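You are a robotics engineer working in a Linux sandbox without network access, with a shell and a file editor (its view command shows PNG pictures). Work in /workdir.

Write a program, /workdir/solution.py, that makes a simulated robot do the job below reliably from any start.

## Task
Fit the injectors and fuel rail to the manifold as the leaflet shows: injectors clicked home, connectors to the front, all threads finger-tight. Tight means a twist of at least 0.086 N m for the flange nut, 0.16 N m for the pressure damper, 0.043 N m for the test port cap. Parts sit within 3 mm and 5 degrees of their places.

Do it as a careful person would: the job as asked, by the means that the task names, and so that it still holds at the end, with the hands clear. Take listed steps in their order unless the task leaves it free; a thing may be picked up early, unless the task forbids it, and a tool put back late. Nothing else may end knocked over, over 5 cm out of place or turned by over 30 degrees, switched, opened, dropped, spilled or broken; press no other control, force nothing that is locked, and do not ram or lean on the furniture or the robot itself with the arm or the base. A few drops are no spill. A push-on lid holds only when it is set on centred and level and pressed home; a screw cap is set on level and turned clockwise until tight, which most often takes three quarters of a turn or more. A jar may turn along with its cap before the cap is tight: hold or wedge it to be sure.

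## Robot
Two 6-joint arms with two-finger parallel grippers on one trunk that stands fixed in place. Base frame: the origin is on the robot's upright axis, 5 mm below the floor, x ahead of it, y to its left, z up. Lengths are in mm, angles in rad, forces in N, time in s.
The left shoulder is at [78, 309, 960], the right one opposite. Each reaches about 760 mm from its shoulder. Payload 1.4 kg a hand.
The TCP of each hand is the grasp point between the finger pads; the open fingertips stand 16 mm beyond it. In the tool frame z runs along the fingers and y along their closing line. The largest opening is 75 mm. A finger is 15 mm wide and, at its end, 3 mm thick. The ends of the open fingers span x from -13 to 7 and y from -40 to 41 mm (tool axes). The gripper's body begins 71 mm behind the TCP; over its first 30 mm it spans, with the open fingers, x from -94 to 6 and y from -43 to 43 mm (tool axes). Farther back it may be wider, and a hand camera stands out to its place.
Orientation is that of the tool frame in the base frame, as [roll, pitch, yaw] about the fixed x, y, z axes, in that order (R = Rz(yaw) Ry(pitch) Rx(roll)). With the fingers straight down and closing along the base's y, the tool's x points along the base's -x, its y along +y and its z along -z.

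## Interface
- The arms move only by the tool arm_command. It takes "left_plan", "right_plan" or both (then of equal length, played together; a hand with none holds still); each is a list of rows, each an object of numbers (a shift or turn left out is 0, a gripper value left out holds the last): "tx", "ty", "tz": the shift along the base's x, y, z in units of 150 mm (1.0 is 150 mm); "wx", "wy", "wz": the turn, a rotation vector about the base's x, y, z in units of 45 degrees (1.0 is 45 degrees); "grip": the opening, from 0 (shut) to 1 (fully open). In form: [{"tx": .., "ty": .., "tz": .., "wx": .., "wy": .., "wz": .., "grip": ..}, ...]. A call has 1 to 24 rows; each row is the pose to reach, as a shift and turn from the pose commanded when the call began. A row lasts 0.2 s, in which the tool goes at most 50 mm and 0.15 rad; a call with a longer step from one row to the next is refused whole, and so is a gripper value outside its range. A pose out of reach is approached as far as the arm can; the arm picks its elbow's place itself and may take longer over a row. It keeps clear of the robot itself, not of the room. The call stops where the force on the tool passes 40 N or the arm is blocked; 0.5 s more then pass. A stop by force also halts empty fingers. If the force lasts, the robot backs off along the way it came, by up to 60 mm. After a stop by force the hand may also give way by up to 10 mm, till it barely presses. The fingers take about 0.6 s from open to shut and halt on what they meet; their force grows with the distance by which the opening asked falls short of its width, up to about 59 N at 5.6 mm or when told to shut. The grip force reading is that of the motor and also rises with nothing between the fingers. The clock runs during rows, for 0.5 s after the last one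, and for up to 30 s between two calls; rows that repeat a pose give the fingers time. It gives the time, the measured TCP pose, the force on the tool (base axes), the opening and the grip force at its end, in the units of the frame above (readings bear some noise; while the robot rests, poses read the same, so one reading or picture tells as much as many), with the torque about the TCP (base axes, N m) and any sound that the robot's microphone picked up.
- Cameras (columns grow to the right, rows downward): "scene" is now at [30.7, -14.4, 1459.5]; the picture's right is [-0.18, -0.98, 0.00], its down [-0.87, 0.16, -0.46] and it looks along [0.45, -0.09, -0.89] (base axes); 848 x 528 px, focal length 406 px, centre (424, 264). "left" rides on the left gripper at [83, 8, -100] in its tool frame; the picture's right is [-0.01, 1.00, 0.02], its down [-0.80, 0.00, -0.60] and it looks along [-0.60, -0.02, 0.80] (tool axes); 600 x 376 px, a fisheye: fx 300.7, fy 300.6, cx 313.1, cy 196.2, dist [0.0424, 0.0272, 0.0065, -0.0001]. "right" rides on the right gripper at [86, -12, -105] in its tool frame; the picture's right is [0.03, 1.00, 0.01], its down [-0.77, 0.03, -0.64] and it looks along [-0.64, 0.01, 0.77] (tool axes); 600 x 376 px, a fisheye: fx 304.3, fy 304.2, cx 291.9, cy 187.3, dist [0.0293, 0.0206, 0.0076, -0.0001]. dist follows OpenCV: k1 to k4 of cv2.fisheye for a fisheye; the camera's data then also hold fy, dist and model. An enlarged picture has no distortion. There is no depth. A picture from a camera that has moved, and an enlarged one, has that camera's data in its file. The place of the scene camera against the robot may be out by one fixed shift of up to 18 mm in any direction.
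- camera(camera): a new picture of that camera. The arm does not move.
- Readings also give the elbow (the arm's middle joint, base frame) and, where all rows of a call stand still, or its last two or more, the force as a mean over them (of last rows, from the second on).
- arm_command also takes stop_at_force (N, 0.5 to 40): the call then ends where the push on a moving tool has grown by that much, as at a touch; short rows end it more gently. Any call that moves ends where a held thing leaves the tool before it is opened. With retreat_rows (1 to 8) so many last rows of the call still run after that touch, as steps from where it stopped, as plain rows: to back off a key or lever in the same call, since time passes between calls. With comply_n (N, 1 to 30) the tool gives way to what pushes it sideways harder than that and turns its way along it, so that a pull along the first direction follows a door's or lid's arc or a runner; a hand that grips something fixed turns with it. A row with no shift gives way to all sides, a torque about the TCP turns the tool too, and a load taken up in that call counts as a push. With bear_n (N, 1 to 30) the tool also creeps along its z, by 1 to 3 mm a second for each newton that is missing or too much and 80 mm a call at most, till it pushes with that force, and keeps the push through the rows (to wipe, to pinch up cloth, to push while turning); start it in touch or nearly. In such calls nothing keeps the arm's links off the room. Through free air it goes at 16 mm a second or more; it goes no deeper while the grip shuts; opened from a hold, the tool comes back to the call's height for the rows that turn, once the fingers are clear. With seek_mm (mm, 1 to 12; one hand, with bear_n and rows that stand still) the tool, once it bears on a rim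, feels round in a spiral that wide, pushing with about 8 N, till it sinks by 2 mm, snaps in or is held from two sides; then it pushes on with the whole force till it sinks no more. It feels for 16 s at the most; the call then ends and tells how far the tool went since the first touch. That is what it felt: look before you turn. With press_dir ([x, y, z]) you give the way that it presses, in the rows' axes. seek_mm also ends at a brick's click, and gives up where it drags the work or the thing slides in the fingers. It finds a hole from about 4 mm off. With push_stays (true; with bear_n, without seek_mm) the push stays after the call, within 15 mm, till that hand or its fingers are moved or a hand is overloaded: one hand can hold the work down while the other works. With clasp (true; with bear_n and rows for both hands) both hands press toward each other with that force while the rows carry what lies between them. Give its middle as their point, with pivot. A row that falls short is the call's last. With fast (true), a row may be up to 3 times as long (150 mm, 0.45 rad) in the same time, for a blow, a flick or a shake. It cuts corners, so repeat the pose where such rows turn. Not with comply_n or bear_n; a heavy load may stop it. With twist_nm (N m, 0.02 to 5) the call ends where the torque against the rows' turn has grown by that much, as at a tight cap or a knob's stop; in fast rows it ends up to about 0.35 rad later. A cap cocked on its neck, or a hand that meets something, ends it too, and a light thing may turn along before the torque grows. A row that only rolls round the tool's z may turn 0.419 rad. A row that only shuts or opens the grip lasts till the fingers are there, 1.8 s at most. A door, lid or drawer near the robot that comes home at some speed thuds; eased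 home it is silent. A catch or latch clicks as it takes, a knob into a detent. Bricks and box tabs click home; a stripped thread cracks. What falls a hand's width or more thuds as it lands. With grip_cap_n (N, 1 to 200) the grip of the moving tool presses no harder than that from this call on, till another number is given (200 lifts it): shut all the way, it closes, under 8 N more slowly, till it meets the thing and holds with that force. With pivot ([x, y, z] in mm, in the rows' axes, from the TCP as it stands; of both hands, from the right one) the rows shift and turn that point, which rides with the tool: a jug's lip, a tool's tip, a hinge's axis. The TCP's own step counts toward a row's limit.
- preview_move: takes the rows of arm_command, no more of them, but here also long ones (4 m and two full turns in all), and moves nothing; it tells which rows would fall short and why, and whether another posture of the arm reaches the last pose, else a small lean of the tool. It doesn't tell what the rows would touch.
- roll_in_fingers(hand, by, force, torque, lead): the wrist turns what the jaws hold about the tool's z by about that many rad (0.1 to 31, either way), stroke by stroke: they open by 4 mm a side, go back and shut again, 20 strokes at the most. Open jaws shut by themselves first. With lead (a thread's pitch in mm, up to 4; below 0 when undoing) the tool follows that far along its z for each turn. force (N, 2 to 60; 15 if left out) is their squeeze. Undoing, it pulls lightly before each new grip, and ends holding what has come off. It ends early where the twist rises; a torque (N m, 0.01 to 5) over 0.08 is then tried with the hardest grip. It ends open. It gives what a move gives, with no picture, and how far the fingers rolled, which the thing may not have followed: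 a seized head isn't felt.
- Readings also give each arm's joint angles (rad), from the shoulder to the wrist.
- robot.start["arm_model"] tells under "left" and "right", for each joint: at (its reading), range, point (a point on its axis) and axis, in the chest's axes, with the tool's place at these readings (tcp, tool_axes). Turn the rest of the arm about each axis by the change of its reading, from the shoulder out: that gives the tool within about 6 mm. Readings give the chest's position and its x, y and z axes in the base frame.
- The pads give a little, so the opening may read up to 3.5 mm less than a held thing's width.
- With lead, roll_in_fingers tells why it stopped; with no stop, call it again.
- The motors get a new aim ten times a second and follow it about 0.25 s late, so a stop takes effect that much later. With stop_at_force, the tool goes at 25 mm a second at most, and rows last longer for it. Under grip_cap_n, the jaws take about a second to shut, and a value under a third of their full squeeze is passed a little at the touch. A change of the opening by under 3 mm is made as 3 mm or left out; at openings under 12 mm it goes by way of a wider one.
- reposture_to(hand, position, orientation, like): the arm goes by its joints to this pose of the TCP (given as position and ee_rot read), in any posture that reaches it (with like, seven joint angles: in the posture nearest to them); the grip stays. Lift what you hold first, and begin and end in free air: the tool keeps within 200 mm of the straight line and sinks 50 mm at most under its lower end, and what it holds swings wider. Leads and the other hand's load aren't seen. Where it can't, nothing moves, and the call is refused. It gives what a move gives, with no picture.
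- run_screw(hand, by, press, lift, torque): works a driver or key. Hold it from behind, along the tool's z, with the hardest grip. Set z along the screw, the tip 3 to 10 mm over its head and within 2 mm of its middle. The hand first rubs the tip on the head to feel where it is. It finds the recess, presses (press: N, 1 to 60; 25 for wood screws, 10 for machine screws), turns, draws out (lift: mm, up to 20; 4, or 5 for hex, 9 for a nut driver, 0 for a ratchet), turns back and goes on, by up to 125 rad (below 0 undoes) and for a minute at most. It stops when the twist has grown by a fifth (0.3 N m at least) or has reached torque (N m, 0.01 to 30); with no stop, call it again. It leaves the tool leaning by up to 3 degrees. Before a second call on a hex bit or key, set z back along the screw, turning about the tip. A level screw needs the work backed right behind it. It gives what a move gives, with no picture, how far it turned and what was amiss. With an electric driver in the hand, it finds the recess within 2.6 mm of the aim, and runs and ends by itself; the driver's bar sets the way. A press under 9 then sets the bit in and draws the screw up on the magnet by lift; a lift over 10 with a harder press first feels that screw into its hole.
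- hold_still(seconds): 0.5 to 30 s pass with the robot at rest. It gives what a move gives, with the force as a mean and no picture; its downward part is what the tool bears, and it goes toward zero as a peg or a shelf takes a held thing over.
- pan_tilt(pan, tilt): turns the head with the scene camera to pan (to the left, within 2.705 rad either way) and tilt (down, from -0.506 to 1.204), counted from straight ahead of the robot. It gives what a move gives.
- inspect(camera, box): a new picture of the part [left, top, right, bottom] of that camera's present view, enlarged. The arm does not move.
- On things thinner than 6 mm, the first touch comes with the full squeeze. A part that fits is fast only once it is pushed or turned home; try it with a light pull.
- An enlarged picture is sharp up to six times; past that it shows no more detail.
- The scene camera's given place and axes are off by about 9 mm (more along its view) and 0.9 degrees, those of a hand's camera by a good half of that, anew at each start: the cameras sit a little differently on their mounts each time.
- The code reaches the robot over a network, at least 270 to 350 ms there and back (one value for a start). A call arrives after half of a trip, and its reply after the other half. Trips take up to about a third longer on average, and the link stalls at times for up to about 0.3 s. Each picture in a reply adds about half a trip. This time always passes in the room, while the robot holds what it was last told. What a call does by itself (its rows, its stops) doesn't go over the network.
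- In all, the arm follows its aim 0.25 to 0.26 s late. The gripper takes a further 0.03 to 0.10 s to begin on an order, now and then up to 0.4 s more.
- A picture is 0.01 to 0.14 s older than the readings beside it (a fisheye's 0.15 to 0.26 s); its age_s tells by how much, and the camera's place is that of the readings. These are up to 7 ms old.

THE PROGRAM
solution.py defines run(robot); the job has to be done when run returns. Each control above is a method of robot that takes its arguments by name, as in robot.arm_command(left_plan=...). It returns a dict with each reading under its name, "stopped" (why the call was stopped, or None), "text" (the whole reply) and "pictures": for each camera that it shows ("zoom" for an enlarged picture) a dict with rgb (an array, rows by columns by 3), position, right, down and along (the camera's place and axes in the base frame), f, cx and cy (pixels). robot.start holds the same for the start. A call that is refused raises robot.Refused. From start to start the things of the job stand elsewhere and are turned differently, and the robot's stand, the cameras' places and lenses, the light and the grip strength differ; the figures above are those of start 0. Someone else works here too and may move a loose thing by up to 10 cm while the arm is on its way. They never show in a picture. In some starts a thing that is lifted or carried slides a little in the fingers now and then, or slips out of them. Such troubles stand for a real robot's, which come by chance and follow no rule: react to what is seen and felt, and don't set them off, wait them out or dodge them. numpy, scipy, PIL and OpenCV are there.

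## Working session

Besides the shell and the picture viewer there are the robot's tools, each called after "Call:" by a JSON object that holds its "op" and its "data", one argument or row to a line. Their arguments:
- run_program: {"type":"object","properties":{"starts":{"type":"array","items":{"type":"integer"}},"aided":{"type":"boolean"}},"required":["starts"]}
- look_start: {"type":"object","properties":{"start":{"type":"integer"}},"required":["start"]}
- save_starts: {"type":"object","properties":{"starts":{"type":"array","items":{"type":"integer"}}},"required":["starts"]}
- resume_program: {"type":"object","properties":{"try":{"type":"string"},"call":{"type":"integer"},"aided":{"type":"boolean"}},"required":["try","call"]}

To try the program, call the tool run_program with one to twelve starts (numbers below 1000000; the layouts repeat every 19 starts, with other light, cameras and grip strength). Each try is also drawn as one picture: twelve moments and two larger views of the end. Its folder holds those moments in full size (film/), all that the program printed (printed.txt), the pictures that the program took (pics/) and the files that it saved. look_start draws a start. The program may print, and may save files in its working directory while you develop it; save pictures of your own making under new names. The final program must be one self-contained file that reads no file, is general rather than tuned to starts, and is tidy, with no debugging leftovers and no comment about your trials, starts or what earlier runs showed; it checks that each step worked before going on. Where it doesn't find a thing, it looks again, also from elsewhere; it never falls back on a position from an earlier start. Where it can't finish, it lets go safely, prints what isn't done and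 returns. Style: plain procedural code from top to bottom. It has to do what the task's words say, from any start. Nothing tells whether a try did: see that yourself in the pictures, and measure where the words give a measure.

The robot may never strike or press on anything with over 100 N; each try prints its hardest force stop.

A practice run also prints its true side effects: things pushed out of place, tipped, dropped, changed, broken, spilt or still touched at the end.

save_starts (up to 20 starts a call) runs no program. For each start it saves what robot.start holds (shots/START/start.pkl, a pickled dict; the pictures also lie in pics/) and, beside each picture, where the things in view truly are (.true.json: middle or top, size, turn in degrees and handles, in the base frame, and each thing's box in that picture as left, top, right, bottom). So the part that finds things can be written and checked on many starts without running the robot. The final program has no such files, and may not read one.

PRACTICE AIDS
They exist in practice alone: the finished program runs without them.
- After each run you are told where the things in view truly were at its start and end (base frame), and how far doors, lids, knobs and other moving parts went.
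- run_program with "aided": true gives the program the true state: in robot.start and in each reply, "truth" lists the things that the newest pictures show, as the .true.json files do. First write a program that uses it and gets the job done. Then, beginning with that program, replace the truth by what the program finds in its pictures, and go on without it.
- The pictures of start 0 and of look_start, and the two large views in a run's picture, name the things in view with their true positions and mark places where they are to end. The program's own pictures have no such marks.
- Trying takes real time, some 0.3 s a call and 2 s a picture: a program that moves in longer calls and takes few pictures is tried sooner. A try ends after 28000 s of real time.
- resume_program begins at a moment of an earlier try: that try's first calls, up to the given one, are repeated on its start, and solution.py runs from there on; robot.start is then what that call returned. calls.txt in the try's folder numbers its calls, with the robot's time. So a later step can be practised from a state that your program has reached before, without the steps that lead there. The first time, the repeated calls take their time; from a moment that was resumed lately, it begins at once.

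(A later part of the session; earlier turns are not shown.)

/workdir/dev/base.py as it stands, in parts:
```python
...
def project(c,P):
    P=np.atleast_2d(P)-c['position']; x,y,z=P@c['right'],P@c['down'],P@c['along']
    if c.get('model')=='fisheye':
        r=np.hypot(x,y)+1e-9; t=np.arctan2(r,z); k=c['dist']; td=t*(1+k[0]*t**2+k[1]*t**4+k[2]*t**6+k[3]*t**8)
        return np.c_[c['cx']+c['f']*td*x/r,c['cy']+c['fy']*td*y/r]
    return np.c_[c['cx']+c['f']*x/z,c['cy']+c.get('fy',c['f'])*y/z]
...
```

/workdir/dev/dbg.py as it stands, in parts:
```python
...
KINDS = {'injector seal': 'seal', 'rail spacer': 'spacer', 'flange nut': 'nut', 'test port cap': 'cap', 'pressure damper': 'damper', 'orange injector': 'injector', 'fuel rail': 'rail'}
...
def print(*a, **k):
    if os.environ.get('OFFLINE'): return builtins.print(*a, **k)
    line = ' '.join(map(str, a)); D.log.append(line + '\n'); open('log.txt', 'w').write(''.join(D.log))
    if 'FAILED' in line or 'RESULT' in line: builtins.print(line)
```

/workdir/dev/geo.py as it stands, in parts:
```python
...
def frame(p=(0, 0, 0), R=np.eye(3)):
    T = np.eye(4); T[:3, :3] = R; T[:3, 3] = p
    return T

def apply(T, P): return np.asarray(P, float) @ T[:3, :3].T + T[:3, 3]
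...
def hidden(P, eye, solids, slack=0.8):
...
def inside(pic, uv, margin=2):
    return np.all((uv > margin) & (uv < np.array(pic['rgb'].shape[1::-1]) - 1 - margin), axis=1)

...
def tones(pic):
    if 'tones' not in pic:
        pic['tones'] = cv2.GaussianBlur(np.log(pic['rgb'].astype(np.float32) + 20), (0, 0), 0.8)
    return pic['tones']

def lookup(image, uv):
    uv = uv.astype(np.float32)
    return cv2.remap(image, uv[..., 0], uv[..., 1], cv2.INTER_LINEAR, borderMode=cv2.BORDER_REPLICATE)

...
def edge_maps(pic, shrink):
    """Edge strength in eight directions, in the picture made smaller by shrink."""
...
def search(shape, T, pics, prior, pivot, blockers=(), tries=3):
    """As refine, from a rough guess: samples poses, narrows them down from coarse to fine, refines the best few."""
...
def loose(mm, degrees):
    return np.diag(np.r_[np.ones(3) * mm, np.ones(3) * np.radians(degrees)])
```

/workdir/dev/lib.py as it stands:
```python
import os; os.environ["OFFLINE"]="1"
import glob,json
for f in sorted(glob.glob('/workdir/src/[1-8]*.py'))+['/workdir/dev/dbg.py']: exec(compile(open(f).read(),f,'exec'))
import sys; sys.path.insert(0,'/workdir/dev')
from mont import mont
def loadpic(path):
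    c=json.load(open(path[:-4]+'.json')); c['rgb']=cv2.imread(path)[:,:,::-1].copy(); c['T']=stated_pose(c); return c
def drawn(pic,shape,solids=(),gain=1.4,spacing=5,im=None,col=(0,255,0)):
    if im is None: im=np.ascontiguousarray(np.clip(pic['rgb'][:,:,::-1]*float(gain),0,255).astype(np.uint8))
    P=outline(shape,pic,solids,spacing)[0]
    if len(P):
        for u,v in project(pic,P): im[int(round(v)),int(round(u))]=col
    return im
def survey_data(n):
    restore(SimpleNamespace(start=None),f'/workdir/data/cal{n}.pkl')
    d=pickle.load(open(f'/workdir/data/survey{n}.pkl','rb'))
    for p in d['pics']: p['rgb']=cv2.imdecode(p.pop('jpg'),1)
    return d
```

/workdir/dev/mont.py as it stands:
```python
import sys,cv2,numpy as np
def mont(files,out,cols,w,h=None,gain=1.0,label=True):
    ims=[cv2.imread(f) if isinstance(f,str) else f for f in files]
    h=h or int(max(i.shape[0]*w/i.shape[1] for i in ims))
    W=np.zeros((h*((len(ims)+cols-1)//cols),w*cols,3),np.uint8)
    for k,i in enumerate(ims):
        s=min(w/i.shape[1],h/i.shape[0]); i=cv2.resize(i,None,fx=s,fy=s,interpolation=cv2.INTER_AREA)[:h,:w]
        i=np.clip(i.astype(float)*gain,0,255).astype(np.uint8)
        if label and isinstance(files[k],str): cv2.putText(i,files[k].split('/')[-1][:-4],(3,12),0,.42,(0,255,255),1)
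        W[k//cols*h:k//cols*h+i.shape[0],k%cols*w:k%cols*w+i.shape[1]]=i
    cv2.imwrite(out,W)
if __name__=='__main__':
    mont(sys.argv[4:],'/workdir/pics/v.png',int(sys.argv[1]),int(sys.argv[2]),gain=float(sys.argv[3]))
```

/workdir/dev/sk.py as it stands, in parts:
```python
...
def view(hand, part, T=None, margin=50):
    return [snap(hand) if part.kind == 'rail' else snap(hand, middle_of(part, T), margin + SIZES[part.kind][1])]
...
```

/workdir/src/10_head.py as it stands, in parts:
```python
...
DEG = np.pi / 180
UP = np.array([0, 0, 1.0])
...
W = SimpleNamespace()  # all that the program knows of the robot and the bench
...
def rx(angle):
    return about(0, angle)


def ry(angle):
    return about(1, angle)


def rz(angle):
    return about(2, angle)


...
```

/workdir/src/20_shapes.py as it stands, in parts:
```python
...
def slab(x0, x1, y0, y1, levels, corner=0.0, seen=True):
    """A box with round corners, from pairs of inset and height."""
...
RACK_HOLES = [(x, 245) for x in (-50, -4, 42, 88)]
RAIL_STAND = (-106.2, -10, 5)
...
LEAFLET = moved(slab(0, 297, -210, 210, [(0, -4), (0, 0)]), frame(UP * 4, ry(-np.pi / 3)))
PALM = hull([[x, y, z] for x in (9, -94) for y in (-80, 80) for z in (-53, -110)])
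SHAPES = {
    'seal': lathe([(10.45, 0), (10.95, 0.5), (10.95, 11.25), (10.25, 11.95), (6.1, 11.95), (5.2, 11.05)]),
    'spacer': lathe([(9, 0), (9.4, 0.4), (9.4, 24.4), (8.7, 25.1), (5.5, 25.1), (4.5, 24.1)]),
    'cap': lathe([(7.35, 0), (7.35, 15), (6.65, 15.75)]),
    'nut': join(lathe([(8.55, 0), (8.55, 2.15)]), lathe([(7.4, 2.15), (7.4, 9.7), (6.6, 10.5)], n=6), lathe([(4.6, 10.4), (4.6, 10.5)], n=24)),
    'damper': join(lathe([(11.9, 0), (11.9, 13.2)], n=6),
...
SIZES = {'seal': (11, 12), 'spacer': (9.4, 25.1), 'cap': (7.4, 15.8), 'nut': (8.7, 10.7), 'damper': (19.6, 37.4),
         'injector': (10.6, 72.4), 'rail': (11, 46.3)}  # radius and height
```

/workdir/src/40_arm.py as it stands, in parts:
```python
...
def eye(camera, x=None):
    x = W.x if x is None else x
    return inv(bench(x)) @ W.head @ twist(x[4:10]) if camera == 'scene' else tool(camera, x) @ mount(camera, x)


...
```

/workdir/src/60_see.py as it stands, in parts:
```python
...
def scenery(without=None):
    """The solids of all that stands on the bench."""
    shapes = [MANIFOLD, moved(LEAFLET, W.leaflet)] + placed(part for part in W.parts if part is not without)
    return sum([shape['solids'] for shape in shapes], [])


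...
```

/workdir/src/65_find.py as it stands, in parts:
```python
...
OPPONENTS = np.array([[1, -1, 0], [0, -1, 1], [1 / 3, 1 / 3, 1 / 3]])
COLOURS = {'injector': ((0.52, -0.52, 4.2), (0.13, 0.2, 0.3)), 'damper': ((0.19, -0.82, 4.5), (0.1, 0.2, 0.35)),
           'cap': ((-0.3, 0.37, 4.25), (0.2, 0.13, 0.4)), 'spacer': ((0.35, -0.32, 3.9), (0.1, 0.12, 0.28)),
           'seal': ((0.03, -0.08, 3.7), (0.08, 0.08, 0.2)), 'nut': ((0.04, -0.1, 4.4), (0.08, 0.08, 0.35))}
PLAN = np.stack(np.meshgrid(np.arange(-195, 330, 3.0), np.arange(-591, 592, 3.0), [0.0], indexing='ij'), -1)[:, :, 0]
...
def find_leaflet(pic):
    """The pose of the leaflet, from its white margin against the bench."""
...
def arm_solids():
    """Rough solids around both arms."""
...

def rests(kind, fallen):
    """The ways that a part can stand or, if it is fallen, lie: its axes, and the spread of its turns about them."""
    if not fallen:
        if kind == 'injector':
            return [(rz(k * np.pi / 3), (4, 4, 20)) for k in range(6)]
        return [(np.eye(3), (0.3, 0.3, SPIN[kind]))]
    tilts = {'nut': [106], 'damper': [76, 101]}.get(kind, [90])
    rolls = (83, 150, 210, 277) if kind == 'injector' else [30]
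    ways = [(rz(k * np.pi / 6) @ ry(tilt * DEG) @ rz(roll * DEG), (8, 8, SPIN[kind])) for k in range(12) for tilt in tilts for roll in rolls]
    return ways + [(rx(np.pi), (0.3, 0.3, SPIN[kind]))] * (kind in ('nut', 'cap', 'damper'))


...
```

View /workdir/pics/v.png

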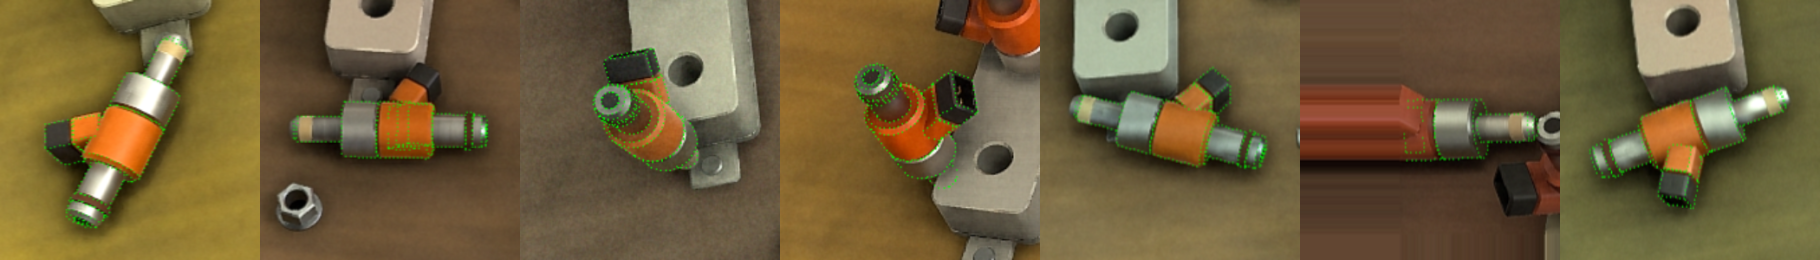

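```bash
cd /workdir && python - <<'EOF'
s=open('/workdir/src/65_find.py').read()
a=s.index('def rests(')
s=s[:a]+'''def shows(pic, P, solids, margin=4):
    """Which points are to be seen in a picture."""
    seen = inside(pic, project(pic, P), margin) & ((P - pic['T'][:3, 3]) @ pic['T'][:3, 2] > 0)
    seen[seen] = ~hidden(P[seen], pic['T'][:3, 3], solids)
    return seen


def body_points(kind, T):
    radius, height = SIZES[kind]
    a = np.arange(40) * 2.4
    return apply(T, np.c_[0.7 * radius * np.cos(a), 0.7 * radius * np.sin(a), np.linspace(0.15, 0.95, 40) * height])


def rests(kind, fallen):
    """The ways that a part can stand and, if it may have fallen, lie: its axes, and the spread of its turns about them."""
    spin = SPIN[kind]
    ways = [(rz(k * np.pi / 3), (4, 4, spin)) for k in range(6)] if kind == 'injector' else [(np.eye(3), (0.3, 0.3, spin))]
    if fallen or kind == 'injector':
        tilts = {'nut': [106], 'damper': [76, 101]}.get(kind, [90])
        rolls = (83, 150, 210, 277) if kind == 'injector' else [30]
        ways += [(rz(k * np.pi / 6) @ ry(tilt * DEG) @ rz(roll * DEG), (7, 7, spin)) for k in range(12) for tilt in tilts for roll in rolls]
        ways += [(rx(np.pi), (0.3, 0.3, spin))] * (kind in ('nut', 'cap', 'damper'))
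    return ways


def spots(kind, pic, solids):
    """Points over the bench where a picture has a kind's colour and edges that run all ways, the best first."""
    radius, height = SIZES[kind]
    P = PLAN + UP * min(0.8 * height, 30)
    uv = project(pic, P.reshape(-1, 3)).reshape(*P.shape[:2], 2)
    seen = shows(pic, P.reshape(-1, 3), solids).reshape(P.shape[:2])
    like = np.exp(-0.5 * (((lookup(tones(pic), uv) @ OPPONENTS.T - COLOURS[kind][0]) / COLOURS[kind][1]) ** 2).sum(-1))
    edges = lookup(cv2.GaussianBlur(np.maximum(np.dstack(edge_maps(pic, 1)[::2]) - 0.02, 0), (0, 0), 3), uv)
    near = cv2.GaussianBlur(np.dstack([seen, like, edges]) * seen[..., None], (0, 0), radius / 4)
    score = np.sqrt(near[..., 1] * near[..., 2:].min(-1) / (near[..., 0] + 0.05))
    peaks = (score >= cv2.dilate(score, np.ones((11, 11)))) & (score > 0.025)
    DEBUG('spots', None, kind, P[peaks], score[peaks])
    return P[peaks][np.argsort(-score[peaks])][:5]


def identify(kind, pic, spot, solids, fallen):
    """The best fit of a part of a kind in line with a spot, with its score and the share of the part that is in view."""
    shape, (radius, height), eye = SHAPES[kind], SIZES[kind], pic['T'][:3, 3]
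    fits = []
    for R, turns in rests(kind, fallen):
        middle = R @ UP * 0.58 * height
        level = middle[2] - (shape['edges'][:, 0] @ R[2]).min()
        point = spot + (eye - spot) * (level - spot[2]) / (eye[2] - spot[2])
        prior = loose((radius / 2, radius / 2, 0.7), 0) + loose(0, turns, R)
        fits.append((search(shape, frame(point - middle, R), [pic], prior, point, solids, 1), prior, point))
    fits.sort(key=lambda entry: -entry[0].quality * entry[0].count ** 0.3)
    fit = max((search(shape, fit.T, [pic], prior * 0.7, point, solids, 2) for fit, prior, point in fits[:3]), key=lambda fit: fit.quality * fit.count ** 0.3)
    P = body_points(kind, fit.T)
    seen = shows(pic, P, solids)
    fit.kind, fit.share, fit.score, fit.middle = kind, seen.mean(), 0, P.mean(0)
    coloured = P[16:26][seen[16:26]] if kind == 'injector' else P[seen]
    if len(coloured) and fit.count > 15 and vacant(fit.middle):
        colour = OPPONENTS @ np.median(lookup(tones(pic), project(pic, coloured)[None])[0], axis=0)
        fit.score = fit.quality - 0.01 * (((colour - COLOURS[kind][0]) / COLOURS[kind][1]) ** 2).sum()
    DEBUG('identify', fit, pic)
    return fit


def vacant(point):
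    """Whether a loose part could have its middle at a point."""
    return point[0] > PLAN[0, 0, 0] and all((planes @ np.r_[point, 1]).max() > 4 for planes, _, _ in scenery() + STAND)


def missing(kind=None):
    return [part for part in W.parts if part.T is None and kind in (None, part.kind) and all(part is not held for held in W.held.values())]


def search_holders(pic, own):
    """Places the missing parts that stand in the rack or on the rail's stand; own are the robot's solids, which hide things."""
    for kind, place in [('rail', RAIL_STAND)] + [('injector', (x, y, 5)) for x, y in RACK_HOLES]:
        if missing(kind) and all(part.T is None or norm(part.T[:3, 3] - place) > 10 for part in W.parts):
            fits = [search(SHAPES[kind], frame(place, rz(k * np.pi / 3)), [pic], loose((2, 2, 0.7), (1, 1, SPIN[kind])), place + UP * 12, own + scenery(), 1)
                    for k in range(1 if kind == 'rail' else 6)]
            fit = max(fits, key=lambda fit: fit.quality)
            if fit.quality > 0.42 and fit.count > 100:
                missing(kind)[0].T = fit.T


def search_picture(pic, own, fallen):
    """Places the missing parts that a picture plainly shows, and gives the fits that need a closer look."""
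    leads = []
    for kind in COLOURS:
        for spot in spots(kind, pic, own + scenery()) if missing(kind) else []:
            if missing(kind) and vacant(spot):
                fit = identify(kind, pic, spot, own + scenery(), fallen)
                if fit.score > 0.46 and fit.share > 0.7 and fit.T[2, 2] > 0.99 and kind != 'injector':
                    missing(kind)[0].T = fit.T
                elif fit.score > 0.34:
                    leads.append(fit)
    return leads


'''
open('/workdir/src/65_find.py','w').write(s)
s=open('/workdir/src/20_shapes.py').read()
s=s.replace("PALM = hull","STAND = slab(-124, -88, -90, 71, [(0, 0), (0, 25)])['solids']\nPALM = hull")
open('/workdir/src/20_shapes.py','w').write(s)
EOF
cat > dev/q2.py <<'EOF'
exec(open('/workdir/dev/lib.py').read())
log=[]; sp=[]
def DEBUG(what,fit,*a):
    if what=='spots': sp.extend((a[0],p,s) for p,s in zip(a[1],a[2]))
    else: log.append(fit); fit.pic=a[0]
ims=[]
for n in map(int,sys.argv[1:]):
    d=survey_data(n); W.leaflet=find_leaflet(d['pics'][0]); t0=time.time(); log.clear(); sp.clear()
    truth=[(KINDS[t['name']],apply(inv(d['M']),t['centre'])) for t in d['truth'] if t['name'] in KINDS]
    for p in W.parts: p.T=None
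    pics=[p for p in d['pics'][1:] if 'dist' not in p]
    for p in (pics[2],pics[6],pics[7],pics[3]): search_holders(p,arm_solids())
    leads=[]
    for p in pics: leads+=search_picture(p,arm_solids() if p['cam']=='scene' else p['blockers'],False)
    err=lambda k,T:min(norm(apply(T,(0,0,SIZES[k][1]/2))-c) for kk,c in truth if kk==k)
    print(n,round(time.time()-t0),'s missing',[p.kind for p in missing()],'wrong',[(p.kind,p.T[:3,3]) for p in W.parts if p.T is not None and err(p.kind,p.T)>{'rail':25,'injector':14}.get(p.kind,6)])
    acc=[l for l in log if any(l.T is p.T for p in W.parts)]; show=lambda l:f"{l.kind} {l.score:.2f} n{l.count} v{l.share:.1f} e{err(l.kind,l.T):.0f}"
    print('    weakest',[show(l) for l in sorted(acc,key=lambda l:l.score)[:1]],len(log),'leads',[show(l) for l in sorted(leads,key=lambda l:-l.score)],'weak spot',min((round(max(s for k,p,s in sp if k==l.kind and norm(p-l.middle)<40),3),l.kind) for l in acc))
EOF
(OMP_NUM_THREADS=1 python dev/q2.py $(seq 0 9) > /tmp/a.txt &  OMP_NUM_THREADS=1 python dev/q2.py $(seq 10 18) > /tmp/b.txt; wait; cat /tmp/a.txt /tmp/b.txt | sed 's/np.float64//')
```

```text
0 11 s missing [] wrong []
    weakest ['nut 0.55 n105 v1.0 e3'] 82 leads ['nut 0.50 n43 v0.4 e3'] weak spot ((0.07), 'damper')
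1 10 s missing ['spacer'] wrong []
    weakest ['nut 0.51 n106 v1.0 e1'] 76 leads ['seal 0.70 n25 v0.1 e1'] weak spot ((0.115), 'nut')
2 46 s missing ['injector'] wrong []
    weakest ['nut 0.58 n100 v1.0 e2'] 47 leads ['seal 0.70 n38 v0.3 e2', 'injector 0.47 n240 v1.0 e8', 'injector 0.46 n260 v1.0 e8'] weak spot ((0.102), 'seal')
3 6 s missing [] wrong []
    weakest ['nut 0.53 n88 v0.9 e1'] 25 leads ['seal 0.69 n51 v0.6 e0'] weak spot ((0.087), 'damper')
4 10 s missing [] wrong []
    weakest ['nut 0.55 n99 v1.0 e3'] 66 leads [] weak spot ((0.09), 'seal')
5 6 s missing [] wrong []
    weakest ['spacer 0.56 n109 v1.0 e3'] 33 leads ['spacer 0.47 n59 v0.4 e2'] weak spot ((0.094), 'damper')
6 8 s missing [] wrong []
    weakest ['spacer 0.53 n107 v1.0 e3'] 51 leads ['damper 0.64 n83 v0.4 e3'] weak spot ((0.086), 'damper')
7 7 s missing [] wrong []
    weakest ['nut 0.51 n104 v1.0 e1'] 34 leads ['seal 0.72 n30 v0.2 e2', 'damper 0.67 n109 v0.5 e1', 'nut 0.43 n95 v1.0 e2'] weak spot ((0.115), 'seal')
8 79 s missing ['injector'] wrong []
    weakest ['nut 0.54 n98 v1.0 e2'] 91 leads ['damper 0.79 n40 v0.1 e3', 'injector 0.44 n271 v1.0 e7', 'injector 0.42 n264 v1.0 e9', 'nut 0.35 n103 v1.0 e2', 'nut 0.34 n107 v1.0 e2'] weak spot ((0.105), 'seal')
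9 38 s missing ['injector'] wrong []
    weakest ['nut 0.52 n96 v0.9 e1'] 52 leads ['spacer 0.57 n57 v0.2 e2', 'injector 0.55 n272 v0.9 e8', 'injector 0.55 n298 v0.9 e8'] weak spot ((0.093), 'damper')
10 9 s missing ['spacer'] wrong []
    weakest ['nut 0.57 n104 v1.0 e2'] 67 leads ['spacer 0.44 n70 v0.8 e2'] weak spot ((0.09), 'seal')
11 9 s missing [] wrong []
    weakest ['spacer 0.50 n95 v1.0 e2'] 48 leads ['seal 0.61 n53 v0.5 e3'] weak spot ((0.097), 'seal')
12 11 s missing ['nut', 'damper'] wrong []
    weakest ['nut 0.58 n105 v1.0 e2'] 64 leads ['damper 0.50 n133 v0.6 e2', 'nut 0.46 n96 v1.0 e1'] weak spot ((0.073), 'seal')
13 136 s missing ['injector'] wrong []
    weakest ['nut 0.55 n109 v1.0 e2'] 84 leads ['seal 0.66 n55 v0.6 e2', 'injector 0.52 n266 v0.9 e13', 'injector 0.51 n239 v0.9 e13', 'nut 0.43 n93 v1.0 e3'] weak spot ((0.108), 'damper')
14 38 s missing ['injector'] wrong []
    weakest ['nut 0.47 n98 v1.0 e2'] 55 leads ['seal 0.71 n51 v0.4 e1', 'nut 0.54 n56 v0.5 e1', 'injector 0.49 n191 v0.9 e7', 'injector 0.46 n236 v1.0 e7'] weak spot ((0.074), 'seal')
15 39 s missing ['injector'] wrong []
    weakest ['nut 0.55 n100 v1.0 e2'] 77 leads ['seal 0.71 n40 v0.2 e2', 'seal 0.66 n40 v0.2 e2', 'spacer 0.53 n42 v0.1 e2', 'injector 0.39 n118 v0.6 e9', 'injector 0.36 n255 v1.0 e9'] weak spot ((0.075), 'damper')
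16 7 s missing [] wrong []
    weakest ['spacer 0.56 n111 v1.0 e1'] 37 leads [] weak spot ((0.09), 'damper')
17 10 s missing ['seal', 'seal', 'spacer', 'nut', 'damper'] wrong []
    weakest ['spacer 0.50 n122 v1.0 e2'] 68 leads [] weak spot ((0.072), 'spacer')
18 39 s missing ['injector'] wrong []
    weakest ['nut 0.46 n105 v1.0 e1'] 52 leads ['damper 0.66 n112 v0.7 e2', 'damper 0.66 n107 v0.7 e2', 'injector 0.45 n240 v1.0 e8', 'injector 0.44 n249 v1.0 e8'] weak spot ((0.079), 'seal')
```

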